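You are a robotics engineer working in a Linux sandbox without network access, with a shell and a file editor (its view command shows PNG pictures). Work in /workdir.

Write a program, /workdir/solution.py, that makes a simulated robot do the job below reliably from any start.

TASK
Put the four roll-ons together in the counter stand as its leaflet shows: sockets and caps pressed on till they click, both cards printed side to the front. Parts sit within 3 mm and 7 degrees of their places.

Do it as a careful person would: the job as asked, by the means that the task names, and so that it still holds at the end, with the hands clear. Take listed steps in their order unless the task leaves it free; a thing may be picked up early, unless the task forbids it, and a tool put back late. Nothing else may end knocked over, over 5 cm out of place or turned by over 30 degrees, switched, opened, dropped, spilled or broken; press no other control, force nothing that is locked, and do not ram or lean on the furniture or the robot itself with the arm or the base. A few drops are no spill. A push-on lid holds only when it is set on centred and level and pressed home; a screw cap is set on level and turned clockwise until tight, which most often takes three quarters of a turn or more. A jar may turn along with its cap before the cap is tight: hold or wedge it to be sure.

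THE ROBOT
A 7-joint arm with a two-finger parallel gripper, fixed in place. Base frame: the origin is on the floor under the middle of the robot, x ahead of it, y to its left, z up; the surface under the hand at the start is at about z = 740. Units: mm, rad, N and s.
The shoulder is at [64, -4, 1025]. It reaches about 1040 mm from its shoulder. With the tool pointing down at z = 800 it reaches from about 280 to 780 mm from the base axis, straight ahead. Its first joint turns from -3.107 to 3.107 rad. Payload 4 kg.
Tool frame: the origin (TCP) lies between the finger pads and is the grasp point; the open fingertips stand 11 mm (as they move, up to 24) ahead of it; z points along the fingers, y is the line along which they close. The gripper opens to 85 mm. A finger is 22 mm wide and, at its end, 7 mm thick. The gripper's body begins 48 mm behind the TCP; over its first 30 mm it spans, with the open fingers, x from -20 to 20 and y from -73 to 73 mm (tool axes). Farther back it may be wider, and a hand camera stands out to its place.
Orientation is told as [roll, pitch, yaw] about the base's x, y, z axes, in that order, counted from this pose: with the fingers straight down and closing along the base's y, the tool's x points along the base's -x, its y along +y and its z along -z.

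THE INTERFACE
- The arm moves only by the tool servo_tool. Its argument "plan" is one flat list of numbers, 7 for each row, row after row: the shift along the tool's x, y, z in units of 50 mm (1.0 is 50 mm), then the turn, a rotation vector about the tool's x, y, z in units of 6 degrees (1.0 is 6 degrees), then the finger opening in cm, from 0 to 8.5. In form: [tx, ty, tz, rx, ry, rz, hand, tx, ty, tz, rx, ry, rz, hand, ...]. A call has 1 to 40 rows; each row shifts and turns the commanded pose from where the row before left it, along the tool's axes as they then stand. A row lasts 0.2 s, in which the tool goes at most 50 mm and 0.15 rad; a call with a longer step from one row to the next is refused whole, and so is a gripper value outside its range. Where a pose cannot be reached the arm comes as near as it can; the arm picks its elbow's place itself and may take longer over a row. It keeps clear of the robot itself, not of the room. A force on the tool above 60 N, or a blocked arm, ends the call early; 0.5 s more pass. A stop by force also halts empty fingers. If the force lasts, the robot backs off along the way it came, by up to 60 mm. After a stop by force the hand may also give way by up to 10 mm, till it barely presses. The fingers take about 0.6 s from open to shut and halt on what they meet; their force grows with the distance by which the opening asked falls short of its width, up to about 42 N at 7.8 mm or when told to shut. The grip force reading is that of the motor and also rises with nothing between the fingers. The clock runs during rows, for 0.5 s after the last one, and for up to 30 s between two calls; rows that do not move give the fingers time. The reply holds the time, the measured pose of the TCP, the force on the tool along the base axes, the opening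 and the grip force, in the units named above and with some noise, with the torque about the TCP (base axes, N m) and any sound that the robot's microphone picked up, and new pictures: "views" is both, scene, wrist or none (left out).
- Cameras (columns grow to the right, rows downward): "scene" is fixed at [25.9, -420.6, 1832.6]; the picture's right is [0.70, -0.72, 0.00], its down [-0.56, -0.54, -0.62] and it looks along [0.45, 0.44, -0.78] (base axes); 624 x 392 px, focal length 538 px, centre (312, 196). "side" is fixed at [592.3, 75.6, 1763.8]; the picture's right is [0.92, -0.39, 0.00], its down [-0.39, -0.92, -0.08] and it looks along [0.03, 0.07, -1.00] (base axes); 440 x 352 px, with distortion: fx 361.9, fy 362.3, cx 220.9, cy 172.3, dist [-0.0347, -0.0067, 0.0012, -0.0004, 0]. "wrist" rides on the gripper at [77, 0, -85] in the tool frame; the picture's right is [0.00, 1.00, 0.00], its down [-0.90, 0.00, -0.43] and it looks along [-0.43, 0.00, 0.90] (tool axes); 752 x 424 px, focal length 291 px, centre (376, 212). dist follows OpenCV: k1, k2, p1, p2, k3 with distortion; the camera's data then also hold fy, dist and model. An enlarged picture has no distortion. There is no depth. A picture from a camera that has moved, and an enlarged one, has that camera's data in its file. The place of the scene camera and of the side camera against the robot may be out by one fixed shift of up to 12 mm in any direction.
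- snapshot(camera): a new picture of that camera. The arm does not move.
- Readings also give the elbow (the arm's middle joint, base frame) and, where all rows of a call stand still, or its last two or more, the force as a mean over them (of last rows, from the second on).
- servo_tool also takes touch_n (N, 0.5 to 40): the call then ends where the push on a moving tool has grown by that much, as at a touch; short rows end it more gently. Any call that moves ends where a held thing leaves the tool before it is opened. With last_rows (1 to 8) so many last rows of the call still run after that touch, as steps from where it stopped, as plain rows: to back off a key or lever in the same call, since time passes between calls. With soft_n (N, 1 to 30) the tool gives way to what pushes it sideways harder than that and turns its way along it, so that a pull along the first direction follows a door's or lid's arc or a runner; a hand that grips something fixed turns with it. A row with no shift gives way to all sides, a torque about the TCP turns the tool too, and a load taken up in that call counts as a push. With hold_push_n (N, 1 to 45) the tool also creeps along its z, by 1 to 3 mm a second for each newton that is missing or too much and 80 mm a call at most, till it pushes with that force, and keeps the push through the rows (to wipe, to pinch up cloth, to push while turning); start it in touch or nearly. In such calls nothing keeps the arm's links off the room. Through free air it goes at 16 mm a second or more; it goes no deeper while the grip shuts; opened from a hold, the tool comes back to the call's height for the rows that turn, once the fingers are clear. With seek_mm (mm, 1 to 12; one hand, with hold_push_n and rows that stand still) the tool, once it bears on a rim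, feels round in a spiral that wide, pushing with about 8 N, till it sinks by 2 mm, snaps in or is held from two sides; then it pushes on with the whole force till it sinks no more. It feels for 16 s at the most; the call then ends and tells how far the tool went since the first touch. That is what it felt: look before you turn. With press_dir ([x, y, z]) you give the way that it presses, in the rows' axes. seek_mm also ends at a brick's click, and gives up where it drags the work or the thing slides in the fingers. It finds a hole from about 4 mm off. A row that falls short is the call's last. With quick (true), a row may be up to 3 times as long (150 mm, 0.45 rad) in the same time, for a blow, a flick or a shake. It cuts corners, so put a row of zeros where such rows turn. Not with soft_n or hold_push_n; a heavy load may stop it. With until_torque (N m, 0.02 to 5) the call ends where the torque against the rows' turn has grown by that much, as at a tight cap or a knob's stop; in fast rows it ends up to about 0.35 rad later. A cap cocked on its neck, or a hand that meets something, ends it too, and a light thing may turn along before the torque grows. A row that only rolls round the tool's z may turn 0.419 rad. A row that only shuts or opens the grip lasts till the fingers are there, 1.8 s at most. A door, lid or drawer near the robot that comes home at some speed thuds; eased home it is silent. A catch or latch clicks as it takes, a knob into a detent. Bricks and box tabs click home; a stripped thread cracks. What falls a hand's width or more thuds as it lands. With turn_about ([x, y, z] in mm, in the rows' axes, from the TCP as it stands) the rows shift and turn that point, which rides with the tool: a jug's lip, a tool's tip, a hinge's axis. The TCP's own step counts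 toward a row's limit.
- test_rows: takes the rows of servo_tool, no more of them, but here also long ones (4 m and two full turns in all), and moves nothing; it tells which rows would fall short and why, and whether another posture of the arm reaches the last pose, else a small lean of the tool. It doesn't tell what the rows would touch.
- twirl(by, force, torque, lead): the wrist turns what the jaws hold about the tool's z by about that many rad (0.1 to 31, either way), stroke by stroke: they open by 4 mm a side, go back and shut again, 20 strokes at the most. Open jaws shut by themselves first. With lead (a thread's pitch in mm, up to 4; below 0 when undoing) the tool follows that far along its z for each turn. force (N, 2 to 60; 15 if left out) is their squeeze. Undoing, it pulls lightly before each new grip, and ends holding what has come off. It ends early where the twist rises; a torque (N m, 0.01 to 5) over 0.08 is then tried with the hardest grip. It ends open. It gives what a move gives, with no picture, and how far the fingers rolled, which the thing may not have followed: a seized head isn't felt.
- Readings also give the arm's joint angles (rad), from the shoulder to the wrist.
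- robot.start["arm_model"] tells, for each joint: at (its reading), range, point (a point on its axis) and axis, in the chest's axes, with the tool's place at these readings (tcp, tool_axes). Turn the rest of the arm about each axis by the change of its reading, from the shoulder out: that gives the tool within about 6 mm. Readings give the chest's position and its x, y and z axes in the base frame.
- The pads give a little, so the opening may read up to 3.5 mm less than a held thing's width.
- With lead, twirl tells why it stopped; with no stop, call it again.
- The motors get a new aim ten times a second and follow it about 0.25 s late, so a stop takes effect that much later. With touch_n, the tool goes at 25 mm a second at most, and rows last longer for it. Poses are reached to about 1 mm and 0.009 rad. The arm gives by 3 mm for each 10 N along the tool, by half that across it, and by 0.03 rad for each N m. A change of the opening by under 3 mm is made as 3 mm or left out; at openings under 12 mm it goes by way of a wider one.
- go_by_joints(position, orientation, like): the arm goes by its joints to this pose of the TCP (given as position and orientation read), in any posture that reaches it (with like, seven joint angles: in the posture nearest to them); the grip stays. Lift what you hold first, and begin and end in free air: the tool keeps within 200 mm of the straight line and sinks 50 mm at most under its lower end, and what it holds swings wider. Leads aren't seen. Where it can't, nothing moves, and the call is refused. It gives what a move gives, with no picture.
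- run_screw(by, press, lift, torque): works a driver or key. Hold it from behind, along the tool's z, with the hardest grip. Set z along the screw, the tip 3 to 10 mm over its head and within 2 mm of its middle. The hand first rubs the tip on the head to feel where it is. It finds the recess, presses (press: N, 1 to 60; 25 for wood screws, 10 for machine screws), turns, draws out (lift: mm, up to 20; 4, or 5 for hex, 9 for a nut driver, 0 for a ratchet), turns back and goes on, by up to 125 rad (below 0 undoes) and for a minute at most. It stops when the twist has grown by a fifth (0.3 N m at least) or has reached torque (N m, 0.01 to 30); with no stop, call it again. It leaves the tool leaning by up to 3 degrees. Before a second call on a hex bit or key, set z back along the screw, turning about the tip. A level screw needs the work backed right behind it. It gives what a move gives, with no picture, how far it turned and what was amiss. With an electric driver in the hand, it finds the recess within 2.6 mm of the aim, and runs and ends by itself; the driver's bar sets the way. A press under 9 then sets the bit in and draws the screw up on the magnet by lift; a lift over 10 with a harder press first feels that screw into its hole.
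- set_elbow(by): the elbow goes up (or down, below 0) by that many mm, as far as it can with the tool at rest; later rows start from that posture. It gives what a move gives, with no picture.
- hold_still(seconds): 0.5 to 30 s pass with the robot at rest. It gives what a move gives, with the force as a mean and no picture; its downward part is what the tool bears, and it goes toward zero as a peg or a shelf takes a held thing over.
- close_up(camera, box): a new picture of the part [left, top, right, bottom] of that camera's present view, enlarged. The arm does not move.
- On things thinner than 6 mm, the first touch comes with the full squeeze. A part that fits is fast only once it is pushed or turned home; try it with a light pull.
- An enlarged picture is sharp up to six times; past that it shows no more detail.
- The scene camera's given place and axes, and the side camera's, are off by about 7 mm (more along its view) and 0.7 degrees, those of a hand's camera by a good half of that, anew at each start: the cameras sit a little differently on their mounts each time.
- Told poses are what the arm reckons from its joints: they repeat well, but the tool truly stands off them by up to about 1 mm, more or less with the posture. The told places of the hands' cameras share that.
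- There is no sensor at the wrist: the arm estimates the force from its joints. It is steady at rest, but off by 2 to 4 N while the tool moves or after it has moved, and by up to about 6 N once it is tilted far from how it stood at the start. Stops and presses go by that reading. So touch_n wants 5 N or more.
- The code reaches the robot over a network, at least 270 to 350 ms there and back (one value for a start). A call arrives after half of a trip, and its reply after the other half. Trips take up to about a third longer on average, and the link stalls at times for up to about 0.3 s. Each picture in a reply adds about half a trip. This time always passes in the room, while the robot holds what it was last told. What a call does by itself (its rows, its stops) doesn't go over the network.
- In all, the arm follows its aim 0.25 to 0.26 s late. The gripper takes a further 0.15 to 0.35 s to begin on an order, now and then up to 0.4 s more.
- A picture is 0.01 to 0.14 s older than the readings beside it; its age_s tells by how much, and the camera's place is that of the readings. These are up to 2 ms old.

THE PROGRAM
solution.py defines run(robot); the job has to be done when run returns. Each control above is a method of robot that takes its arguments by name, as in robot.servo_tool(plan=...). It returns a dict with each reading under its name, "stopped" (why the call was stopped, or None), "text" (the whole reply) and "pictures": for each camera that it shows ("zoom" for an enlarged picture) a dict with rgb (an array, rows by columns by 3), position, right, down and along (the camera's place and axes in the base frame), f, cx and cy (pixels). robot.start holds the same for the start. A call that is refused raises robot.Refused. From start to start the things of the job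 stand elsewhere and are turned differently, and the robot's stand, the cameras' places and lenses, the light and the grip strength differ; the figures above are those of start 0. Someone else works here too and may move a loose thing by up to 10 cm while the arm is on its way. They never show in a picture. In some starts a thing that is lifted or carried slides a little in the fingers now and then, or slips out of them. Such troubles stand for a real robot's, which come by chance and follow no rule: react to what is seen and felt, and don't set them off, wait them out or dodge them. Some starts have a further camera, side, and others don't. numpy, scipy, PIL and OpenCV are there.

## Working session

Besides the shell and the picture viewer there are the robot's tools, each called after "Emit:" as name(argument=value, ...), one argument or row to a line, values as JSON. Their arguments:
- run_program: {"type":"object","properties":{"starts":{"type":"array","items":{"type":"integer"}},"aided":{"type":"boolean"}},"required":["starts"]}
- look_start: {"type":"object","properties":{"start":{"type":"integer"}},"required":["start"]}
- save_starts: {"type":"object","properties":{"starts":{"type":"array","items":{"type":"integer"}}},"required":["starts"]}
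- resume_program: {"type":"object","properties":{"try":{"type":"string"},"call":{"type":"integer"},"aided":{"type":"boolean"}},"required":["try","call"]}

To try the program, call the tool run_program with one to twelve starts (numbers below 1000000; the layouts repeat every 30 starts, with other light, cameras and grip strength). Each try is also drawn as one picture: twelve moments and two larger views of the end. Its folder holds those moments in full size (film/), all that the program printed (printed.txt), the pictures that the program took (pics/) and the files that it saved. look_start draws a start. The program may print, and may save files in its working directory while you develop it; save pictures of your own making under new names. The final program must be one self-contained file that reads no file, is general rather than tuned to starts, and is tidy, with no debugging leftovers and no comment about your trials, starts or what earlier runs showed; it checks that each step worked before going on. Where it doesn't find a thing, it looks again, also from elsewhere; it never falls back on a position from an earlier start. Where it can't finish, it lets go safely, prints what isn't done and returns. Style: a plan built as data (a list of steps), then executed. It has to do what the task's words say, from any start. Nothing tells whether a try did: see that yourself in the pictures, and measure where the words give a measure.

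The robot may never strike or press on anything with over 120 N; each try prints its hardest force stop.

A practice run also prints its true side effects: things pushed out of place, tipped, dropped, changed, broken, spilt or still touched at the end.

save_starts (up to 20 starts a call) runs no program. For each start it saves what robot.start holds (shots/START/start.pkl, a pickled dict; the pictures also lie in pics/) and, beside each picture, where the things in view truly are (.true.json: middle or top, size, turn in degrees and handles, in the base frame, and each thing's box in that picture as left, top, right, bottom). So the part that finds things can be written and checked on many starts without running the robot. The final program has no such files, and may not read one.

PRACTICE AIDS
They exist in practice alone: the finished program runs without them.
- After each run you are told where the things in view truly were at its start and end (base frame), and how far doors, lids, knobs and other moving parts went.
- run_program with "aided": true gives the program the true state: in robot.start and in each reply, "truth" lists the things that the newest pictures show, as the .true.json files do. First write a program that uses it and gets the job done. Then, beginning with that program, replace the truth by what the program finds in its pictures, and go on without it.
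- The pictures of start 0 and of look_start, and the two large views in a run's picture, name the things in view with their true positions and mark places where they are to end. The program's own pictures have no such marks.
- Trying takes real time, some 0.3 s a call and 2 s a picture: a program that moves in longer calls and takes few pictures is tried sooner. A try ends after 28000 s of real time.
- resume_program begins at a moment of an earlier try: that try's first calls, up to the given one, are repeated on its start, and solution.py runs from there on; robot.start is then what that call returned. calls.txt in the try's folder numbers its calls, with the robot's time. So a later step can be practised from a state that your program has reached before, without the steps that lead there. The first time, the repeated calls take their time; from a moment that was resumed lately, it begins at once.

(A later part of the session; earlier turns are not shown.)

```bash
cd /workdir; cat dev/src/70_job.py
```

```text
# ---------------------------------------------------------------- doing the job

HOME = tool_frame((550, 40, 1060), -np.pi, (0.36, 0))
ATTEMPTS = 5


class Trouble(Exception):
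    """Something did not go as planned."""


class Job:
    def __init__(self, robot):
        self.arm, self.bench = Arm(robot), Bench()
        self.held = self.grip = self.in_hand = None
        self.astray = {}

    # -------- getting about

    def travel(self, goal):
        """Takes the hand, with what it holds, to the goal by the safest short route."""
        arm, points = self.arm, hand_points(round(self.grip.width if self.held else self.arm.opening))
        if self.held:
            points = np.vstack([points, apply(self.in_hand, self.held.shape.surface)])
        best = (np.inf,)
        for effort, route in sorted(routes(arm.aim, goal), key=lambda r: r[0]):
            if effort < best[0]:
                poses = between(arm.aim, route, 30, arm.roll)
                cost = effort + self.bench.risk(poses, points).sum() + 50 * sum(not reachable(p, 0.5) for p in poses)
                best = (cost, route) if cost < best[0] else best
        note('travel', round(best[0], 1), len(best[1]), goal[:3, 3], np.degrees(attitude(goal)[3:]))
        if not arm.move(*best[1], step=22 if self.held else 45, **({'touch_n': 15} if best[0] > 40 else {})):
            raise Trouble(f'the hand did not get where it was sent ({arm.stopped})')
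        arm.raise_elbow()

    def go_home(self):
        arm = self.arm
        arm.raise_elbow()
        arm.move(raised(arm.aim, max(0, 1000 - arm.aim[2, 3])), HOME)
        arm.open_to(85)
        arm.raise_elbow()
        arm.unwind()

    # -------- looking

    def look(self):
        view = self.arm.view()
        self.bench.carve(view)
        return view

    def look_round(self, target, radius):
        """Enlarged pictures of a spot from up to three sides."""
        bench, views = self.bench, []
        spots = [(unit(eye - target), bench.openness(target, eye), pose) for eye, pose in vantages(target)
                 if bench.risk([pose], hand_points(85))[0] < 3]
        if not spots:
            raise Trouble('no room to look at a part')
        self.arm.open_to(85)
        for _ in range(min(3, len(spots))):
            taken = [unit(view.pose[:3, 3] - target) for view in views]
            self.travel(max(spots, key=lambda s: s[1] * min([0.6] + [length(s[0] - way) for way in taken]))[2])
            views.append(self.arm.view(target, radius))
        return views

    def survey(self, attempt):
        """Pictures of the whole table; each attempt takes them from other places."""
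        arm, bench = self.arm, self.bench
        self.go_home()
        views = [arm.view()]
        arm.camera.table_colour = table_colour(views[0].rgb) if not bench.built else arm.camera.table_colour
        bench.carve(views[0])
        shift = 45 * np.sin(2.0 * attempt)
        for x, z, lean, way in ((490, 1050, 0.15, 1), (660, 1050, 0.44, -1), (760, 1010, 0.65, 1)):
            right, left = max(100 - bench.edges[2], -300), bench.edges[0] - 100 - abs(shift) / 2
            for y in (np.linspace(right, left, 4) + shift * np.array([1, 1, 1, 0]))[::way]:
                poses = [tool_frame((x - back, y, z - 15 * (attempt % 3)), -np.pi, (lean, 0)) for back in range(0, 200, 25)]
                for pose in [pose for pose in poses if reachable(pose)][:1]:
                    if not arm.move(pose) and arm.stopped:
                        raise Trouble(f'the hand was stopped as it looked round ({arm.stopped})')
                    arm.raise_elbow()
                    views.append(self.look())
        return views

    def prepare(self, attempt):
        """Finds the stand, calibrates the camera on it and finds the parts."""
        arm, bench = self.arm, self.bench
        bench.built.clear()
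        views = self.survey(attempt)
        places = candidates(STAND, views, bench.level)
        if not places or places[0][0] < 0.7:
            raise Trouble('no stand in sight')
        stand = bench.built['stand'] = Thing(STAND, places[0][1])
        close = []
        for offset, spin, lean in (((0, 0, 160), -0.5, 0), ((-20, 0, 160), -1, 0.4), ((0, 0, 160), -1.5, 0)):
            self.travel(tool_frame(stand.pose[:3, 3] + offset, spin * np.pi, (lean, 0)))
            close += [arm.view(), arm.view(stand.middle, 110)]
        found = calibrate(arm.camera, stand.pose, close[::2] + close[1::2] + views)
        if found.share < 0.75:
            raise Trouble('the stand does not look as expected')
        stand.pose, bench.level = found.pose, found.pose[2, 3]
        bench.take_stock(list(HANDLING), views + close[::2])

    def inspect_card(self, card):
        """Measures a card in its rack and tells its printed side."""
        views, blockers = self.look_round(card.middle, card.size + 25), self.bench.blockers(card)
        found = fit(Racked(card.shape), card.pose, views, (6, 6, 3, 0.05, 0.01, 0.05), (8, 5, 3, 1.5, 0.8), blockers)
        note('card', round(found.share, 2), found.seen, (inverse(card.pose) @ found.pose)[:3, 3], found.pose[:3, 3], np.degrees(turn_of(found.pose)))
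        side = print_side(Thing(card.shape, found.pose), views, blockers)
        if found.share < 0.55 or side == 0:
            raise Trouble(f'the {card.shape.name} is not where it was')
        card.pose = found.pose @ frame(turn=np.pi * Z * (side < 0))
        self.look()

    def check_stand(self):
        """Follows the stand, and all that is built on it, to where the hand's camera sees it."""
        bench, stand = self.bench, self.bench.built['stand']
        blockers = bench.blockers(stand) + Thing(self.held.shape, self.arm.pose @ self.in_hand).solids
        found = fit(STAND, stand.pose, [self.arm.view()], (2, 2, 0, 0, 0, 0.01), (4, 2, 1, 0.6), blockers)
        note('stand', round(found.share, 2), found.seen, (inverse(stand.pose) @ found.pose)[:2, 3])
        if found.share < 0.35:
            raise Trouble('the stand is not where it was')
        bench.move_stand(found.pose)

    # -------- taking a part

    def choose(self, things, grips, placings):
        """The part, the grip on it and the part's goal that leave the hand most room.

        placings(grip) lists the poses in which the tool could let go, with their costs.
        """
        known, best = {}, (1000,)
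        for grip, thing in itertools.product(sorted(grips, key=lambda g: g.cost), things):
            poses = [grip.on(thing), above(grip.on(thing), grip.rise)] if grip.cost < best[0] else []
            if poses and all(map(reachable, poses)):
                cost = grip.cost + self.bench.risk(poses, hand_points(grip.opening), [thing, *self.bench.stacked(thing.pose)]).max()
                kind = tuple(np.round(grip.pose[2] if thing.shape.turned else grip.pose, 3).flat)
                if cost < best[0] and kind not in known:
                    known[kind] = placings(grip)
                for risk, goal in known[kind] if cost < best[0] else []:
                    total = cost + risk + 0.3 * abs(attitude(goal)[3] - attitude(poses[0])[3])
                    if total < best[0]:
                        best = (total, thing, grip, goal @ inverse(grip.pose))
        if len(best) == 1:
            raise Trouble('no such part can be reached')
        note('choose', round(best[0], 1), best[1].pose[:3, 3], np.degrees(attitude(best[2].on(best[1]))[3:]), best[2].width, round(np.degrees(best[2].tip)))
        return best[1:]

    def holding(self):
        return self.held is not None and abs(self.arm.width - self.grip.width) < min(4, self.grip.width / 2)

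    def check_grip(self):
        """Measures how the held part sits in the fingers."""
        arm, shape = self.arm, self.held.shape
        if not self.holding():
            raise Trouble(f'the {shape.name} is not in the fingers')
        view = arm.view(Thing(shape, arm.pose @ self.in_hand).middle, self.held.size + 10)
        found = fit(shape, view.tool @ inverse(self.grip.pose), [view], (3, 1, 3, 0.01, 0.06, 0.01),
                    (8, 5, 3, 1.5, 0.8, 0.5), about=view.tool @ frame(15 * Z))
        note('grip', round(found.share, 2), found.seen, (inverse(view.tool) @ found.pose @ self.grip.pose)[:3, 3], np.degrees(turn_of(inverse(view.tool) @ found.pose @ self.grip.pose)))
        if found.share > 0.45:
            self.in_hand = inverse(view.tool) @ found.pose

    def lost(self, thing, why):
        """Gives up what is known of a part's place; returns the trouble to raise."""
        self.astray[thing.shape] = thing.middle
        self.bench.loose = [t for t in self.bench.loose if t is not thing]
        return Trouble(f'the {thing.shape.name} {why}')

    def locate(self, thing, views):
        """Measures a loose part where it is thought to be."""
        shape = thing.shape
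        spread = (0.5 if shape.flat else 6, 6, 4 * (shape is BALL), 0.05 * shape.flat, 0,
                  0.05 * (not shape.turned or tilt_of(thing.pose) > 0.3))
        blockers = self.bench.blockers(thing, *self.bench.stacked(thing.pose))
        starts = [thing.pose @ frame(x * X) for x in ((0, -54, 54) if shape is PLATE else (0,))]
        found = best_of(fit(Racked(shape) if shape.flat else shape, start, views, spread, blockers=blockers,
                            about=frame(start[:3, 3], heading(start) * Z)) for start in starts)
        note('found', round(found.share, 2), found.seen, (inverse(thing.pose) @ found.pose)[:3, 3])
        return found

    def take(self, thing, grip):
        """Looks at the part from just above, or else from round about; then grips it and lifts it."""
        arm, bench, shape = self.arm, self.bench, thing.shape
        arm.open_to(grip.opening)
        self.travel(above(grip.on(thing), grip.rise))
        found = self.locate(thing, [self.look(), arm.view(thing.middle, thing.size + 10)])
        if found.seen < 60:
            found = self.locate(thing, self.look_round(thing.middle, thing.size + 25))
            arm.open_to(grip.opening)
            self.travel(above(grip.on(thing), grip.rise))
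        if found.share < 0.5 or length((found.pose - thing.pose)[:3, 3]) > 15:
            raise self.lost(thing, 'is not where it was')
        thing.pose = found.pose
        goal = grip.on(thing)
        arm.move(above(goal, grip.rise - 7), goal, step=5, touch_n=8)
        if length((arm.pose - goal)[:3, 3]) > 2.5:
            arm.move(above(goal, grip.rise))
            raise self.lost(thing, 'has something in the way of the fingers')
        for opening in range(grip.opening - 12, 8, -8) if grip.tip else ():
            arm.open_to(opening)
        arm.open_to(0)
        bench.loose.remove(thing)
        self.held, self.grip = thing, grip._replace(pose=grip.pose @ inverse(goal) @ arm.pose)
        self.in_hand = inverse(self.grip.pose)
        if not arm.move(above(goal, grip.rise), step=10):
            raise Trouble(f'the {shape.name} did not come up ({arm.stopped})')
        self.check_grip()

    def tool_for(self, pose):
        """Where the tool is when the held part has this pose."""
        return pose @ inverse(self.in_hand)

    def release(self, way):
        arm = self.arm
        arm.open_to(self.grip.width + (20 if self.held.shape is PLATE else 10))
        self.held = None
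        arm.move(shifted(arm.aim, self.grip.rise * way), step=10)

    # -------- setting a part in

    def seat_of(self, step, turn=0):
        return self.bench.built[step.on].pose @ frame(step.at, turn * Z)

    def entry(self, step, turn, gap):
        """The part's pose on its way in, gap mm from home."""
        how = HANDLING[step.shape]
        return self.seat_of(step, turn) @ frame(how.depth * Z / 2, how.lean * X) @ frame((gap - how.depth / 2) * Z)

    def gap(self, step):
        return (inverse(self.entry(step, 0, 0)) @ self.arm.pose @ self.in_hand)[2, 3]

    def seatings(self, step, grip):
        """The tool's poses at which a part so held can be set in, with their risks."""
        poses = [self.entry(step, turn, 0) @ grip.pose for turn in turns(step.shape)
                 if all(reachable(self.entry(step, turn, gap) @ grip.pose) for gap in (0, HANDLING[step.shape].depth + 20))]
        under = self.bench.stacked(self.seat_of(step))
        return list(zip(self.bench.risk(poses, hand_points(round(grip.width + 10)), under), poses)) if poses else []

    def insert(self, step, turn):
        """Lowers the held part into its seat, trying a little aside where it meets an edge."""
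        arm, how = self.arm, HANDLING[step.shape]
        self.travel(self.tool_for(self.entry(step, turn, how.depth + 20)))
        self.check_stand()
        asides = (np.outer([3, -3, 6, -6, 9, -9], X) if step.shape.flat
                  else 1.6 * direction(np.radians([0, 180, 90, 270, 45, 225, 135, 315])))
        for aside in [0 * X, 0 * X, *asides]:
            self.check_grip()
            start, end = (self.tool_for(self.entry(step, turn, gap) @ frame(aside)) for gap in (how.depth + 5, -4))
            arm.move(start, step=10)
            arm.move(end, step=3, touch_n=6)
            note('gap', round(self.gap(step), 1), (inverse(self.entry(step, turn, 0)) @ arm.pose @ self.in_hand)[:2, 3])
            if self.gap(step) < how.slack and self.holding():
                return
            arm.move(start, step=10)
        raise Trouble(f'the {step.shape.name} does not go in')

    def press(self, step):
        """Presses the held part home, harder and harder until it clicks."""
        for force in HANDLING[step.shape].press:
            if not self.arm.clicked():
                self.arm.push(force)
                note('press', force, self.arm.heard, round(self.gap(step), 1))
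        if not self.arm.clicked():
            raise Trouble(f'the {step.shape.name} does not click')

    def check_seated(self, step, turn=0):
        """Measures the part in its seat and enters it as built. A ball is measured by its socket."""
        bench, shape, seat = self.bench, step.shape, self.seat_of(step, turn)
        thing = bench.built[step.name] = Thing(shape, seat)
        model, place = (SOCKET, bench.built[step.on].pose) if shape is BALL else (shape, seat)
        starts = [place @ frame(turn=a * X) for a in ((0, 5 / shape.height, -5 / shape.height) if shape.flat else (0,))]
        spread = (1.5, 0.5 if shape.flat else 1.5, 1.5, 0.1 * shape.flat, 0, 0.01 * (not shape.turned))
        blockers = [s for t in bench.things(thing) if t.distance(thing.middle) > 4 for s in t.solids]
        with suppress(Trouble):
            for look in (lambda *spot: [self.arm.view(*spot)], self.look_round)[length(self.arm.pose[:3, 3] - thing.middle) > 150:]:
                views = look(thing.middle, thing.size + 10)
                found = best_of(fit(model, start, views, spread, (3, 1.5, 0.8, 0.5), blockers) for start in starts)
                off = (inverse(place) @ found.pose)[:3, 3]
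                note('seated', round(found.share, 2), found.seen, off, np.degrees(turn_of(inverse(place) @ found.pose)))
                if length(off) < 3.5 and (holds_ball(found.pose, views) if shape is BALL else found.share > 0.5):
                    thing.pose = found.pose if shape.flat else seat @ frame(off * [1, 1, 0])
                    return
        del bench.built[step.name]
        raise self.lost(thing, 'is not in its seat')

    def fence(self, step, y, z, opening):
        """The tool's pose with the fingertips on both sides of a card, y and z from its top's place."""
        lean = frame(turn=1.35 * HANDLING[step.shape].lean * X) @ frame(turn=self.grip.pose[:3, :3])
        return self.seat_of(step) @ frame((0, y, step.shape.height + z)) @ lean @ frame(-fingertip(opening) * Z)

    def stand_up(self, step):
        """Guides a card upright between loose fingers, so that it stands free in its slot."""
        arm, shape = self.arm, step.shape
        middle = 3.2 * HANDLING[shape].lean
        for attempt in range(12):
            top = -middle
            if not self.held:
                top = apply(inverse(self.seat_of(step)) @ self.bench.built[step.name].pose, shape.height * Z)[1]
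                note('top', round(top, 1))
                if abs(top) < 2.2:
                    return
                arm.open_to(16)
                self.travel(self.fence(step, top, 20, 16))
                arm.move(self.fence(step, top, 8, 16), self.fence(step, top, -4, 16), step=4, touch_n=6)
                arm.open_to(0)
            arm.open_to(6)
            self.held = None
            y = middle - np.sign(top) * (0.7, 0.7, 1.2, 0.2)[attempt % 4]
            arm.move(self.fence(step, y, -4, 6), step=1, rest=5)
            arm.move(self.fence(step, y, 3, 6), step=1, rest=0)
            arm.move(self.fence(step, y, 20, 6), step=10, rest=4)
            self.check_seated(step)
        raise Trouble(f'the {shape.name} leans in its slot')

    def fetch(self, step):
        """Takes a part for the step; returns the turn that it is to have in its seat."""
        bench = self.bench
        things = [t for t in bench.loose if t.shape is step.shape]
        for card in things if step.shape.flat else ():
            self.inspect_card(card)
        in_the_way = [t for t in things if bench.built['stand'].distance(t.middle * [1, 1, 0] + (bench.level + 10) * Z) < 15]
        thing, grip, goal = self.choose(in_the_way or things, mounting_grips(step.shape), partial(self.seatings, step))
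        self.take(thing, grip)
        return heading(inverse(self.entry(step, 0, 0)) @ goal)

    def mount(self, step, attempt):
        """Does one step of the plan."""
        if attempt:
            self.recover(step, attempt)
        if step.name not in self.bench.built:
            turn = 0 if self.held else self.fetch(step)
            self.arm.heard.clear()
            self.insert(step, turn)
            if HANDLING[step.shape].press:
                self.press(step)
            if not step.shape.flat:
                self.release(Z)
                self.check_seated(step, turn)
        if step.shape.flat:
            self.stand_up(step)

    # -------- getting over troubles

    def set_down(self, pose):
        """Lowers the held part until it stands on what is under it, and lets go."""
        self.travel(self.tool_for(raised(pose, 30)))
        self.check_grip()
        self.arm.move(self.tool_for(raised(pose, 8)), self.tool_for(raised(pose, -6)), step=4, touch_n=6)
        self.release(Z)

    def restings(self, thing, grip):
        """The tool's poses at which a part so held can be put down: upright, or else lying handily."""
        shape, poses, costs = thing.shape, [], []
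        tilts = [(a, (a / 0.17) ** 2) for a in degrees(20, 10)] + [(a, 40) for a in np.radians([-90, -80, 80, 90])]
        for spot, spin, (tilt, cost) in itertools.product(self.spots, degrees(180, 30)[1:], tilts):
            pose = frame(turn=spin * Z) @ frame(turn=tilt * grip.pose[:3, 1])
            foot = apply(pose, shape.height / 2 * Z) * [1, 1, 0] + apply(pose, shape.surface)[:, 2].min() * Z
            tool = shifted(pose, spot - foot) @ grip.pose
            if tool[2, 2] < -0.45 and reachable(tool) and reachable(raised(tool, grip.rise)):
                poses.append(tool)
                costs.append(cost + 10 * abs(pose[:3, 2] @ direction(bearing(spot))))
        return list(zip(costs + self.bench.risk(poses, hand_points(grip.opening), [thing]), poses)) if poses else []

    def turn_over(self, thing):
        """Stands a fallen part up, or at least lays it so that it can be; returns where it then is."""
        self.spots = self.bench.free_spots(thing)
        _, grip, goal = self.choose([thing], turning_grips(thing), partial(self.restings, thing))
        self.take(thing, grip)
        thing.pose = goal
        self.set_down(goal)
        return thing.middle

    def retrieve(self, shape, views):
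        """Looks for a part that has gone astray and leaves it upright."""
        bench = self.bench
        for point in bench.strays(shape, views, self.astray.get(shape, bench.middle)):
            for _ in range(4):
                thing = bench.examine(shape, point, self.look_round(point, 65 if shape.turned else 150))
                if thing is None:
                    break
                bench.loose.append(thing)
                if not shape.turned or tilt_of(thing.pose) < 0.3:
                    return
                self.astray[shape] = point = self.turn_over(thing)

    def free_hand(self):
        """Gets the hand clear, and puts back what it holds unless that is a card."""
        arm = self.arm
        if self.held:
            arm.open_to(0)
            if not self.holding():
                self.astray[self.held.shape], self.held = arm.pose[:3, 3], None
        arm.move(above(arm.aim, 45), step=10)
        if self.held and not self.held.shape.flat:
            self.astray[self.held.shape] = self.held.middle
            self.set_down(self.held.pose)
        self.travel(HOME)

    def recover(self, step, attempt):
        """Finds out anew where everything is, and whether a part that got away is in its seat after all."""
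        bench, shape = self.bench, step.shape
        self.free_hand()
        views = [self.arm.view()] if self.held else self.survey(attempt)
        bench.follow_stand(views)
        if self.held:
            return
        bench.take_stock([s for s in HANDLING if s.flat or s not in self.astray], views)
        near = self.astray.get(shape)
        if near is not None and length((near - self.seat_of(step)[:3, 3])[:2]) < 60:
            with suppress(Trouble):
                self.check_seated(step)
                if HANDLING[shape].press:
                    bench.loose.append(bench.built.pop(step.name))
        if bench.count(shape) < shape.count and not shape.flat:
            self.retrieve(shape, views)

    def withdraw(self, attempt):
        """Lets go of whatever is still held and takes the hand away."""
        self.free_hand()
        if self.held:
            self.set_down(frame(self.bench.free_spots()[0], heading(self.held.pose) * Z))
            self.travel(HOME)


def persist(robot, name, action):
    """Runs action(attempt) until it gets through; tells whether it did."""
    for attempt in range(ATTEMPTS):
        note('====', name, attempt)
        try:
            action(attempt)
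            return True
        except (Trouble, robot.Refused) as trouble:
            note('TROUBLE', trouble)
            print(f'{name}: {trouble}')
    return False


def run(robot):
    job, plan = Job(robot), make_plan()
    if persist(robot, 'looking round', job.prepare):
        while plan and persist(robot, plan[0].name, partial(job.mount, plan[0])):
            plan.pop(0)
    persist(robot, 'withdrawing', job.withdraw)
    print('Not done: ' + ', '.join(step.name for step in plan) if plan else 'All steps are done.')
```

```bash
cd /workdir; cat dev/src/10_geometry.py dev/src/20_shapes.py
```

```text
import copy
import itertools
from collections import namedtuple
from contextlib import suppress
from functools import cached_property, lru_cache, partial

import cv2
import numpy as np
from scipy import ndimage
from scipy.spatial.transform import Rotation


# ---------------------------------------------------------------- frames (4 x 4, mm and rad)

X, Y, Z = np.eye(3)


def frame(position=(0, 0, 0), turn=(0, 0, 0)):
    """The frame at a position, turned by a rotation vector or matrix."""
    T = np.eye(4)
    turn = np.asarray(turn, float)
    T[:3, :3] = turn if turn.ndim == 2 else cv2.Rodrigues(turn)[0]
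    T[:3, 3] = position
    return T


def inverse(T):
    return frame(-T[:3, 3] @ T[:3, :3], T[:3, :3].T)


def apply(T, points):
    return np.asarray(points, float) @ T[:3, :3].T + T[:3, 3]


def shifted(T, by):
    return frame(by) @ T


def raised(T, by):
    return shifted(T, by * Z)


def turn_of(T):
    return Rotation.from_matrix(T[:3, :3]).as_rotvec()


def heading(T):
    return np.arctan2(T[1, 0], T[0, 0])


def tilt_of(T):
    return np.arccos(np.clip(T[2, 2], -1, 1))


def wrap(angle):
    return (angle + np.pi) % (2 * np.pi) - np.pi


def length(v):
    return np.sqrt(np.sum(np.square(v), axis=-1))


def unit(v):
    return v / np.maximum(length(v), 1e-9)[..., None]


def direction(angle):
    return np.stack([np.cos(angle), np.sin(angle), np.zeros_like(angle)], axis=-1)


def degrees(last, step):
    return np.radians(np.arange(-last, last + 1, step))


def along(position, axis):
    """The frame at a position that has this z axis and a level y axis."""
    return frame(position, np.arctan2(axis[1], axis[0]) * Z) @ frame(turn=np.arccos(np.clip(axis[2], -1, 1)) * Y)


# ---------------------------------------------------------------- solids and their edges
# An edge sample is a row: point, tangent, the way across the edge, and the hue that falls
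# off in that way (all zeros where any change of colour will do).

PLAIN = np.zeros(3)
GREEN = np.array([-1.0, 1.0, 0.0])
RED = np.array([1.0, -1.0, 0.0])
WHITE = np.array([-0.5, 0.0, 0.7])
YELLOW = np.array([0.25, 0.25, -0.5])
BRIGHT = np.array([0.2, 0.2, 0.2])


def samples(points, tangent, across, hue):
    return np.hstack([np.broadcast_to(a, points.shape) for a in (points, tangent, across, hue)])


def segment(a, b, across, hue=PLAIN, step=4.0):
    a, b = np.asarray(a, float), np.asarray(b, float)
    n = max(2, int(length(b - a) / step))
    points = a + (b - a) * ((np.arange(n) + 0.5) / n)[:, None]
    return samples(points, unit(b - a), across, hue)


def ring(centre, radius, hue=PLAIN, across=None, step=2.0):
    out = direction(np.linspace(0, 2 * np.pi, max(12, int(2 * np.pi * radius / step)), False))
    return samples(np.asarray(centre) + radius * out, np.cross(Z, out),
                   out if across is None else across, hue)


def carried(edges, T):
    turned = (edges[:, :9].reshape(-1, 3, 3) @ T[:3, :3].T).reshape(-1, 9)
    return np.hstack([turned[:, :3] + T[:3, 3], turned[:, 3:], edges[:, 9:]])


def clip_rays(start, way, low, high):
    """The stretch of start + t * way, 0 < t < 1, that lies between the bounds."""
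    way = np.where(np.abs(way) < 1e-9, 1e-9, way)
    a, b = (low - start) / way, (high - start) / way
    return np.maximum(np.minimum(a, b).max(1), 0), np.minimum(np.maximum(a, b).min(1), 1)


class Box:
    def __init__(self, xs, ys, zs):
        self.low, self.high = np.sort(np.array([xs, ys, zs], float), axis=1).T

    def distance(self, points):
        q = np.maximum(self.low - points, points - self.high)
        return length(np.maximum(q, 0)) + np.minimum(q.max(-1), 0)

    def hides(self, points, eye, margin):
        enter, leave = clip_rays(points, eye - points, self.low - margin, self.high + margin)
        return enter < leave

    def surface(self, step):
        axes = [np.linspace(a, b, 1 + int(np.ceil((b - a) / step)))
                for a, b in zip(self.low, self.high)]
        grid = np.stack(np.meshgrid(*axes), -1).reshape(-1, 3)
        return grid[self.distance(grid) > -1e-6]

    def edges(self, eye, hue, creases=False, step=4.0):
        """The outline as seen from the eye, and with creases the edges inside it."""
        found, bounds = [], {-1: self.low, 1: self.high}
        for (i, j), si, sj in itertools.product(((0, 1), (1, 2), (2, 0)), (-1, 1), (-1, 1)):
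            facing = sum(int(s * (eye[k] - bounds[s][k]) > 0) for k, s in ((i, si), (j, sj)))
            if facing == 1 or (facing == 2 and creases):
                ends, across = np.array([self.low, self.high]), np.zeros(3)
                ends[:, i], ends[:, j], across[i], across[j] = bounds[si][i], bounds[sj][j], si, sj
                found.append(segment(*ends, across, hue if facing == 1 else PLAIN, step))
        return np.vstack(found)


class Round:
    """A convex solid turned about z from a profile of (radius, height), foot first."""

    def __init__(self, profile, at=(0, 0, 0)):
        self.profile, self.at = np.array(profile, float), np.array(at, float)
        self.radius, self.low, self.high = self.profile[:, 0].max(), profile[0][1], profile[-1][1]

    def distance(self, points):
        p = points - self.at
        q = np.stack([length(p[..., :2]) - self.radius,
                      np.maximum(self.low - p[..., 2], p[..., 2] - self.high)], -1)
        return length(np.maximum(q, 0)) + np.minimum(q.max(-1), 0)

    def hides(self, points, eye, margin):
        start, way = points - self.at, eye - points
        enter, leave = clip_rays(start[:, 2:], way[:, 2:], self.low - margin, self.high + margin)
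        t = -np.sum(start[:, :2] * way[:, :2], 1) / np.maximum(np.sum(way[:, :2] ** 2, 1), 1e-9)
        nearest = start + np.clip(t, enter, leave)[:, None] * way
        return (enter < leave) & (length(nearest[:, :2]) < self.radius + margin)

    def surface(self, step):
        return np.vstack([ring(self.at + z * Z, self.radius, step=step)[:, :3] for z in
                          np.linspace(self.low, self.high, 2 + int((self.high - self.low) / step))])

    def edges(self, eye, hue, ends=(True, True), step=2.0):
        """The outline as seen from the eye; ends tells whether foot and top count."""
        eye, found = eye - self.at, []
        rise = unit(np.diff(self.profile, axis=0))
        normals = np.vstack([[0, -1], rise[:, ::-1] * [1, -1], [0, 1]])
        for k, (r, z) in enumerate(self.profile):
            if (k == 0 and not ends[0]) or (k == len(rise) and not ends[1]):
                continue
            rim = ring(z * Z, r, hue, step=step)
            below, above = (n[0] * rim[:, 6:9] + n[1] * Z for n in normals[k:k + 2])
            rim[:, 6:9] = below + above
            sight = eye - rim[:, :3]
            found.append(rim[np.sum(below * sight, 1) * np.sum(above * sight, 1) < 0])
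        for (r0, z0), (r1, z1), (nr, nz) in zip(self.profile, self.profile[1:], normals[1:]):
            cosine = (nr * r0 + nz * (z0 - eye[2])) / max(nr * length(eye[:2]), 1e-9)
            if abs(cosine) < 1:
                for out in direction(np.arctan2(eye[1], eye[0]) + np.arccos(cosine) * np.array([-1, 1])):
                    found.append(segment(r0 * out + z0 * Z, r1 * out + z1 * Z, nr * out + nz * Z, hue, step))
        found = np.vstack(found + [np.zeros((0, 12))])
        found[:, :3] += self.at
        return found


def near_side(rim, eye):
    """The samples of a ring round the z axis that lie on the wall facing the eye."""
    return rim[np.sum(unit(rim[:, :3] * [1, 1, 0]) * unit(eye - rim[:, :3]), 1) > 0.2]
# ---------------------------------------------------------------- the parts

class Shape:
    """A part's form in its own frame: the origin under its middle, z up.

    It is searched for by its paint, which fills its outline (half length, half width) at a level;
    its coat is the paint round its middle.
    """
    solids = screens = ()
    turned = flat = False
    coat = 'white'

    @cached_property
    def surface(self):
        return np.vstack([solid.surface(10) for solid in self.solids])


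class Stand(Shape):
    """x runs along the row of wells and y to the back."""
    name, paint, level, outline, count = 'stand', 'wood', 16, (128, 56), 1
    deck, height = 16.0, 32.0
    screens = (Box((-127.2, 127.2), (-55.5, 55.5), (3, deck)), Box((-128, 128), (34, 56), (deck, 32)),
               Box((-45, 45), (-56, -36), (deck, 26)))
    pegs = tuple(Round([(4, 16), (4, 25), (2, 28)], (x, 0, 0)) for x in (-114, 114))
    solids = screens + pegs

    def edges(self, eye):
        found = [self.screens[0].edges(eye, RED)] + [p.edges(eye, PLAIN, (False, False)) for p in self.pegs]
        for block, half in zip(self.screens[1:], (90.5, 30.75)):
            top, y = block.high[2], (block.low[1] + block.high[1]) / 2
            edges = block.edges(eye, PLAIN, True)
            found.append(edges[edges[:, 2] > top - 0.01])
            found += [segment((s * half, y - 1.5, top - 1.2), (s * half, y + 1.5, top - 1.2), s * X, -BRIGHT, 0.5)
                      for s in (-1, 1)]
        return np.vstack(found)


class Deck(Stand):
    """The stand's bare outline against the table, which no other edge can be taken for."""

    def edges(self, eye):
        return np.vstack([block.edges(eye, RED) for block in self.screens])


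class Plate(Shape):
    name, paint, level, outline, count = 'plate', 'green', 10, (126, 27), 1
    wells, height, coat = (-81, -27, 27, 81), 16.0, paint
    solids = screens = (Box((-125.6, 125.6), (-26.7, 26.7), (2, height)),)

    def edges(self, eye):
        holes = [(x, 19.15) for x in self.wells] + [(-114, 4.3), (114, 4.3)]
        return np.vstack([self.solids[0].edges(eye, GREEN)] + [ring((x, 0, self.height), r, -GREEN) for x, r in holes])


class Bottle(Shape):
    name, paint, level, outline, count = 'bottle', 'dark', 56, (15, 15), 4
    turned, height, radius = True, 64.0, 18.6
    foot, label = Round([(17.4, 0), (radius, 2), (radius, 18.8)]), Round([(radius, 18.8), (radius, 46.8)])
    shoulder, neck = Round([(15, 53), (15, 57)]), Round([(15, 57), (15, 63.6)])
    solids = (Round([(radius, 0), (radius, 52)]), Round([(15, 52), (15, height)]))

    def edges(self, eye):
        found = [near_side(ring(z * Z, self.radius, hue, way * Z, 1.5), eye)
                 for z, hue, way in ((18.8, GREEN, -1), (22.8, BRIGHT, -1), (42.8, BRIGHT, 1), (46.8, GREEN, 1))]
        found += [self.label.edges(eye, PLAIN, (False, False)), self.neck.edges(eye, -BRIGHT, (False, True))]
        if eye[2] > self.height:
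            found.append(ring(63.9 * Z, 13.5, -BRIGHT))
        if eye[2] < self.height + 0.7 * length(eye[:2]):
            found += [self.foot.edges(eye, PLAIN, (True, False)), self.shoulder.edges(eye, PLAIN, (False, False), 1)]
        return np.vstack(found)


class Socket(Shape):
    name, paint, level, outline, count = 'socket', 'white', 13, (14, 14), 4
    turned, height, radius = True, 20.0, 15.35
    cup, plug = Round([(13.6, 5.6), (radius, 8), (radius, 18.2), (14.42, height)]), Round([(12.2, 0), (12.6, 8)])
    solids = (cup, Round([(13, 0), (13, 6)]))

    def edges(self, eye):
        rim = ring(self.height * Z, 14.42, BRIGHT, step=1.5)
        if eye[2] > self.height:
            return np.vstack([self.cup.edges(eye, WHITE, (False, False), 1.5), rim, ring(self.height * Z, 13.32, -BRIGHT, step=1.5)])
        return np.vstack([self.cup.edges(eye, PLAIN, (False, True), 1.5), ring(0 * Z, 12.2, step=1.5),
                          near_side(ring(8 * Z, self.radius, step=1.5), eye)])


class Ball(Shape):
    name, paint, level, outline, count = 'ball', 'white', 14, (12, 12), 4
    turned, height, radius = True, 25.0, 12.5
    solids = (Round([(radius, 0), (radius, height)]),)

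    def edges(self, eye):
        middle = self.radius * Z
        away, w = length(eye - middle), unit(eye - middle)
        u = unit(np.cross(w, X + 0.1 * Y))
        outline = ring(self.radius ** 2 / away * Z, self.radius * np.sqrt(1 - (self.radius / away) ** 2), WHITE, step=1.0)
        return carried(outline, frame(middle, np.array([u, np.cross(w, u), w]).T))


class Cap(Shape):
    name, paint, level, outline, count = 'cap', 'orange', 20, (18, 18), 4
    turned, height, radius, coat = True, 39.5, 18.2, paint
    solids = (Round([(radius, 0.6), (radius, 35.3), (17.33, height)]),)

    def edges(self, eye):
        top, mouth = near_side(ring(self.height * Z, 17.33, step=1.5), eye), ring(0.6 * Z, 16.3, -BRIGHT, step=1.5)
        return np.vstack([self.solids[0].edges(eye, RED, step=1.5), top if eye[2] > 0 else mouth])


class Card(Shape):
    """Upright, x along its foot and the print facing -y."""
    count, flat = 1, True

    def __init__(self, name, paint, hue, half, height):
        self.name, self.paint, self.hue, self.half, self.height = name, paint, hue, half, height
        self.level, self.outline = 19 + height / 2, (half, 3)
        self.solids = (Box((-half, half), (-1.4, 1.4), (0, height)),)

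    def edges(self, eye):
        """The outline; the short edges across the card count more, as they alone place it when seen edge on."""
        edges = self.solids[0].edges(eye, self.hue, True, self.half / 30)
        return np.repeat(edges, np.where(edges[:, 4] != 0, 3, edges[:, 9:].any(1)), axis=0)


class Racked(Shape):
    """A card whose foot is hidden in the card rack."""
    screens = (Box((-300, 300), (-10, 10), (-8, 23)),)

    def __init__(self, card):
        self.edges = card.edges


class Pads(Shape):
    """The pads of the open fingers, in the tool's frame."""
    lines = (((11, 49.3, -23), (11, 49.3, 4), Y, PLAIN), ((11, 44.2, -23), (11, 44.2, 4), Y, -BRIGHT),
             ((-11, 42.7, -23), (-11, 42.7, 2), -Y, -BRIGHT), ((-4, 42.7, 11), (4, 42.7, 11), -Y, -BRIGHT),
             ((9, 45, 10.35), (9, 49, 10.35), Z, PLAIN), ((11, 45, -26.5), (11, 49, -26.5), Z, -BRIGHT))

    def edges(self, eye):
        return np.vstack([segment(a * flip, b * flip, across * flip, hue, 0.8)
                          for flip in np.array([(1, 1, 1), (1, -1, 1)]) for a, b, across, hue in self.lines])


STAND, PLATE, BOTTLE, SOCKET, BALL, CAP = Stand(), Plate(), Bottle(), Socket(), Ball(), Cap()
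HEADER, TICKET = Card('header card', 'green', GREEN, 90, 125), Card('ticket', 'yellow', YELLOW, 30, 40)


# ---------------------------------------------------------------- the hand

def knuckle(opening):
    """Where a finger's link meets the finger, as the tool's y and z."""
    return np.array([opening / 2 + 7.5, np.sqrt(57.5 ** 2 - (opening / 2 - 5.7) ** 2) - 77.5])


def fingertip(opening):
    return knuckle(opening)[1] + 44.5


def finger_solids(opening):
    """The fingers and their links as (solid, pose) pairs in the tool's frame."""
    gap, joint, tip = opening / 2, knuckle(opening), fingertip(opening)
    swing = 0.8 * (1 - opening / 85)
    crank = np.array([30.6, -83.5]) + 31.7 * direction(swing - 0.12)[:2]
    heel = joint + (18, -6.5)
    found = []
    for side in (np.eye(4), frame(turn=np.pi * Z)):
        for solid in (Box((-11, 11), (gap, gap + 7.5), (tip - 38, tip)),
                      Box((-8, 8), (gap + 7.5, gap + 14), (tip - 38, tip - 10))):
            found.append((solid, side))
        for a, b, half in (((13.2, -77.5), joint, 19), (joint, heel, 14), (heel, crank, 14), ((30.6, -83.5), crank, 14)):
            way = np.subtract(b, a)
            found.append((Box((-half, half), (-4, length(way) + 4), (-6.5, 6.5)),
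                          side @ frame((0, *a), np.arctan2(way[1], way[0]) * X)))
    return found + [(Box((-15, 15), (-26, 26), (-102, -52)), np.eye(4))]


# The gripper's body, the wrist, the camera with its stalk, and the housings on both sides.
HAND_BODY = np.vstack([solid.surface(13) for solid in (
    Round([(39, -255), (39, -102)]), Round([(66, -350), (66, -255)]), Box((62, 101), (-18, 18), (-119, -80)),
    Box((36, 62), (-8, 8), (-128, -100)), Box((34, 79), (-47, 47), (-167, -136)), Box((-55, -30), (-19, 19), (-124, -82)))])


@lru_cache(None)
def hand_points(opening):
    """Points all over the hand, in the tool's frame."""
    return np.vstack([apply(pose, solid.surface(13)) for solid, pose in finger_solids(opening)] + [HAND_BODY])
```

```bash
cd /workdir; cat dev/src/30_vision.py dev/src/40_calibrate.py
```

```text
# ---------------------------------------------------------------- pictures

CAMERA_IN_TOOL = frame((76.9, 0, -84.1), np.array([[0, 1, 0], [-0.9027, 0, -0.4303], [-0.4303, 0, 0.9027]]).T)


class Camera:
    """What is learnt about a camera: how it truly sits, and how the table looks to it."""

    def __init__(self):
        self.mount = np.eye(4)
        self.table_colour = np.array([180.0, 150.0, 105.0])


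def table_colour(rgb):
    """The commonest light tan in a picture."""
    pixels = rgb[::3, ::3].reshape(-1, 3).astype(float)
    pixels = pixels[pixels.min(1) > 40]
    tints = np.log(pixels[:, [0, 2]] / pixels[:, 1:2])
    tint = np.array([0.19, -0.35])
    for width in (0.2, 0.12, 0.08, 0.05, 0.05):
        near = length((tints - tint) * [1.5, 1]) < width
        tint = np.median(tints[near], axis=0) if near.any() else tint
    return np.median(pixels[near], axis=0)


def sort_colours(colours):
    """A mask for each paint that occurs on the table."""
    light = colours.mean(2) + 0.02
    red = (colours[..., 0] - colours[..., 1]) / light
    blue = (colours[..., 2] - colours[..., :2].mean(2)) / light
    table = (np.abs(red) < 0.1) & (np.abs(blue) < 0.14) & (light > 0.3)
    light = light / (np.median(light[table]) if table.mean() > 0.05 else 1)
    warm = (red > 0.17) & (red > -0.4 * blue)
    orange = warm & (light > 0.35) & (light + red - blue > 1.45)
    return {'table': table,
            'white': (blue > 0.17) & (np.abs(red + 0.1) < 0.1) & (light > 0.6),
            'orange': orange,
            'wood': warm & (light > 0.15) & ~orange,
            'green': (red < -0.3) & (blue < 0.5) & (light > 0.15),
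            'yellow': (blue < -0.5) & (red > -0.15) & ~warm & (light > 0.35),
            'dark': (light < 0.36) & (red > -0.25)}


class View:
    """One picture, with colours scaled so that the table is grey."""

    def __init__(self, picture, camera, opening=None):
        axes = np.array([picture['right'], picture['down'], picture['along']]).T
        self.told = frame(picture['position'], Rotation.from_matrix(axes).as_matrix())
        self.camera, self.rgb, self.f = camera, picture['rgb'], picture['f']
        self.centre = np.array([picture['cx'], picture['cy']]) - 0.5
        self.size = np.array(self.rgb.shape[1::-1])
        self.tool = self.told @ inverse(CAMERA_IN_TOOL)
        self.hand = [] if opening is None else [(s, self.tool @ T) for s, T in finger_solids(opening)]

    @property
    def pose(self):
        return self.told @ self.camera.mount

    @cached_property
    def colours(self):
        return cv2.GaussianBlur((self.rgb / self.camera.table_colour).astype(np.float32), (0, 0), 0.6)

    @cached_property
    def free(self):
        """1 where the fingers do not block the view."""
        mask = np.ones(self.rgb.shape[:2], np.float32)
        for solid, pose in self.hand:
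            corners = self.project(apply(pose, solid.surface(100)))
            cv2.fillConvexPoly(mask, cv2.convexHull(np.clip(corners, -1e4, 1e4).astype(np.int32)), 0)
        return cv2.erode(mask, np.ones((9, 9)))

    @cached_property
    def paints(self):
        return {name: mask * self.free for name, mask in sort_colours(self.colours).items()}

    def without(self, solids):
        """The same picture with these (solid, pose) pairs blanked out like the fingers."""
        other = copy.copy(self)
        other.hand = self.hand + solids
        for derived in ('free', 'paints'):
            vars(other).pop(derived, None)
        return other

    def pixels(self, local):
        return self.centre + self.f * local[..., :2] / np.maximum(local[..., 2:], 1e-3)

    def project(self, points):
        return self.pixels(apply(inverse(self.pose), points))

    def shows(self, pixels, border=0):
        return np.all((pixels >= border) & (pixels <= self.size - 1 - border), axis=-1)

    def rays(self, pixels):
        flat = (pixels - self.centre) / self.f
        return np.concatenate([flat, np.ones(flat.shape[:-1] + (1,))], -1) @ self.pose[:3, :3].T

    def on_level(self, pixels, z):
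        rays, eye = self.rays(pixels), self.pose[:3, 3]
        return eye + rays * ((z - eye[2]) / np.minimum(rays[..., 2], -1e-3))[..., None]


def read(image, pixels, outside=0):
    at = np.clip(pixels, -1e4, 1e4).astype(np.float32)
    return cv2.remap(image, at[..., 0], at[..., 1], cv2.INTER_LINEAR, borderValue=outside)


def hidden(points, eye, solids, margin):
    """Which points lie behind one of the (solid, pose) pairs."""
    out = np.zeros(len(points), bool)
    for solid, pose in solids:
        back = inverse(pose)
        out |= solid.hides(apply(back, points), apply(back, eye), margin)
    return out


# ---------------------------------------------------------------- fitting shapes to edges

Sighting = namedtuple('Sighting', 'view camera shape pose blockers')
Match = namedtuple('Match', 'points normals targets scale weight')


def match_edges(sighting, reach):
    """Looks across each visible model edge, up to reach mm, for its edge in the picture."""
    view, camera, shape, pose, blockers = sighting
    eye = apply(inverse(pose), camera[:3, 3])
    edges = shape.edges(eye)
    lifted = edges[:, :3] + 4 * unit(eye - edges[:, :3])
    seen = ~hidden(lifted, eye, [(s, np.eye(4)) for s in shape.screens], -0.3)
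    seen &= ~hidden(apply(pose, lifted), camera[:3, 3], blockers, 0.6)
    local = inverse(camera) @ pose
    seen &= view.shows(view.pixels(apply(local, edges[:, :3])), 4)
    points, tangent, across, hue = np.split(edges[seen], 4, axis=1)
    if not len(points):
        return Match(points, np.zeros((0, 2)), np.zeros((0, 2)), np.zeros(0), np.zeros(0))
    at, ahead, beside = (view.pixels(apply(local, points + 0.2 * d)) for d in (0, tangent, across))
    along = unit(ahead - at)
    normals = along[:, ::-1] * [1, -1]
    normals *= np.where(np.sum(normals * (beside - at), 1) < 0, -1, 1)[:, None]
    scale = view.f / apply(local, points)[:, 2]
    span = max(reach * np.median(scale), 2.0)
    step = max(0.5, span / 16)
    offsets = step * np.arange(-int(span / step) - 4, int(span / step) + 5)
    lines = at[:, None] + offsets[:, None] * normals[:, None]
    colours = view.colours
    profile = sum(read(colours, lines + k * along[:, None]) for k in (-1.5, 0, 1.5)) / 3
    fall = -4 * ndimage.gaussian_filter1d(profile, 1.3, axis=1, order=1)
    strength = np.where(hue.any(1)[:, None], np.sum(fall * hue[:, None], 2), 0.4 * length(fall))
    strength /= np.sqrt(np.maximum(profile.mean((1, 2)), 0.2))[:, None]
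    left, mid, right = strength[:, 2:-4], strength[:, 3:-3], strength[:, 4:-2]
    peak = (mid >= left) & (mid > right) & (mid > 0.025) & view.shows(lines[:, 3:-3], 2)
    best = np.argmax(peak * np.sqrt(np.abs(mid)) / (1 + (offsets[3:-3] / span) ** 2), axis=1)
    left, mid, right, peak = (a[np.arange(len(best)), best] for a in (left, mid, right, peak))
    offset = offsets[3:-3][best] + step * 0.5 * (right - left) / np.maximum(2 * mid - left - right, 1e-6)
    return Match(points, normals, at + (peak * offset)[:, None] * normals, scale, peak * np.clip(mid / 0.1, 0, 1))


def misses(sighting, match):
    """How far, in mm, the model's edges are from those found in the picture."""
    at = sighting.view.pixels(apply(inverse(sighting.camera) @ sighting.pose, match.points))
    return np.sum((at - match.targets) * match.normals, 1) / match.scale


def align(sightings, spread, reaches, start=0):
    """Finds the numbers x, each about as large as its spread, with which sightings(x) fit.

    Returns x and, for each sighting, how many edge samples fit and how many were in view.
    """
    spread = np.asarray(spread, float)
    x, free = start + np.zeros(len(spread)), np.flatnonzero(spread)
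    for reach in reaches:
        matches = [match_edges(s, reach) for s in sightings(x)]
        weight = np.concatenate([m.weight for m in matches])
        noise = np.maximum(reach / 4, 0.3 / np.concatenate([m.scale for m in matches]))

        def errors(x):
            return np.concatenate([misses(s, m) for s, m in zip(sightings(x), matches)]) / noise

        now = errors(x)
        slope = np.array([errors(x + 0.01 * spread * (np.arange(len(x)) == k)) - now for k in free]).T / 0.01
        move = np.zeros(len(free))
        for _ in range(8):
            trust = 0.25 * weight / (1 + (now + slope @ move) ** 2)
            move = -np.linalg.solve((slope.T * trust) @ slope + np.eye(len(free)),
                                    (slope.T * trust) @ now + x[free] / spread[free])
        x[free] += move * spread[free]
    counts = [(np.sum((m.weight > 0) & (np.abs(misses(s, m)) < np.maximum(reach / 2, 0.8 / m.scale))), len(m.weight))
              for s, m in zip(sightings(x), matches)]
    return x, np.array(counts)


Fit = namedtuple('Fit', 'pose share seen')
SLIDE = (10, 10, 0, 0, 0, 0)
SLIDE_AND_TURN = (10, 10, 0, 0, 0, 0.2)


def fit(shape, pose, views, spread, reaches=(5, 3, 1.5, 0.8), blockers=(), about=None):
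    """Moves a shape until its edges fit the views, along and about its own axes or the given ones."""
    about = pose if about is None else about
    rest = inverse(about) @ pose

    def sightings(x):
        moved = about @ frame(x[:3], x[3:]) @ rest
        return [Sighting(v, v.pose, shape, moved, v.hand + list(blockers)) for v in views]

    x, counts = align(sightings, spread, reaches)
    good, seen = counts.sum(0)
    return Fit(sightings(x)[0].pose, good / max(seen, 1), seen)


def best_of(fits):
    return max(fits, key=lambda f: f.share)
def calibrate(camera, place, views):
    """Finds how the hand camera sits, from the finger pads and the stand seen from all round.

    Returns the fit of the stand, whose place is given roughly and either way round.
    """
    def sightings(x, shape=None, stand=None):
        mount = camera.mount @ frame(x[:3], x[3:6])
        found = [Sighting(v, v.told @ mount, Pads(), v.tool, []) for v in views[:3]]
        return found + [Sighting(v, v.told @ frame(sway) @ mount, shape, stand @ frame(x[6:9], x[9] * Z), v.hand)
                        for v, sway in zip(views, x[10:].reshape(-1, 3))]

    x, _ = align(sightings, [4] * 3 + [0.004] * 3, (8, 5, 3, 2, 1, 0.5))
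    camera.mount = camera.mount @ frame(x[:3], x[3:6])
    spread, results = [2] * 3 + [0.01] * 3 + [8, 8, 2, 0.1] + [0.4] * 3 * len(views), []
    for stand in (place, place @ frame(turn=np.pi * Z)):
        x, _ = align(lambda x: sightings(x, Deck(), stand), spread, (16, 12, 8, 5, 3))
        x, counts = align(lambda x: sightings(x, STAND, stand), spread, (3, 2, 1.5, 1, 0.6), x)
        good, seen = counts[3:].sum(0)
        results.append((Fit(stand @ frame(x[6:9], x[9] * Z), good / max(seen, 1), seen), frame(x[:3], x[3:6])))
        note('calibrate', round(good / seen, 2), seen)
    found, correction = max(results, key=lambda r: r[0].share)
    camera.mount = camera.mount @ correction
    return found
```

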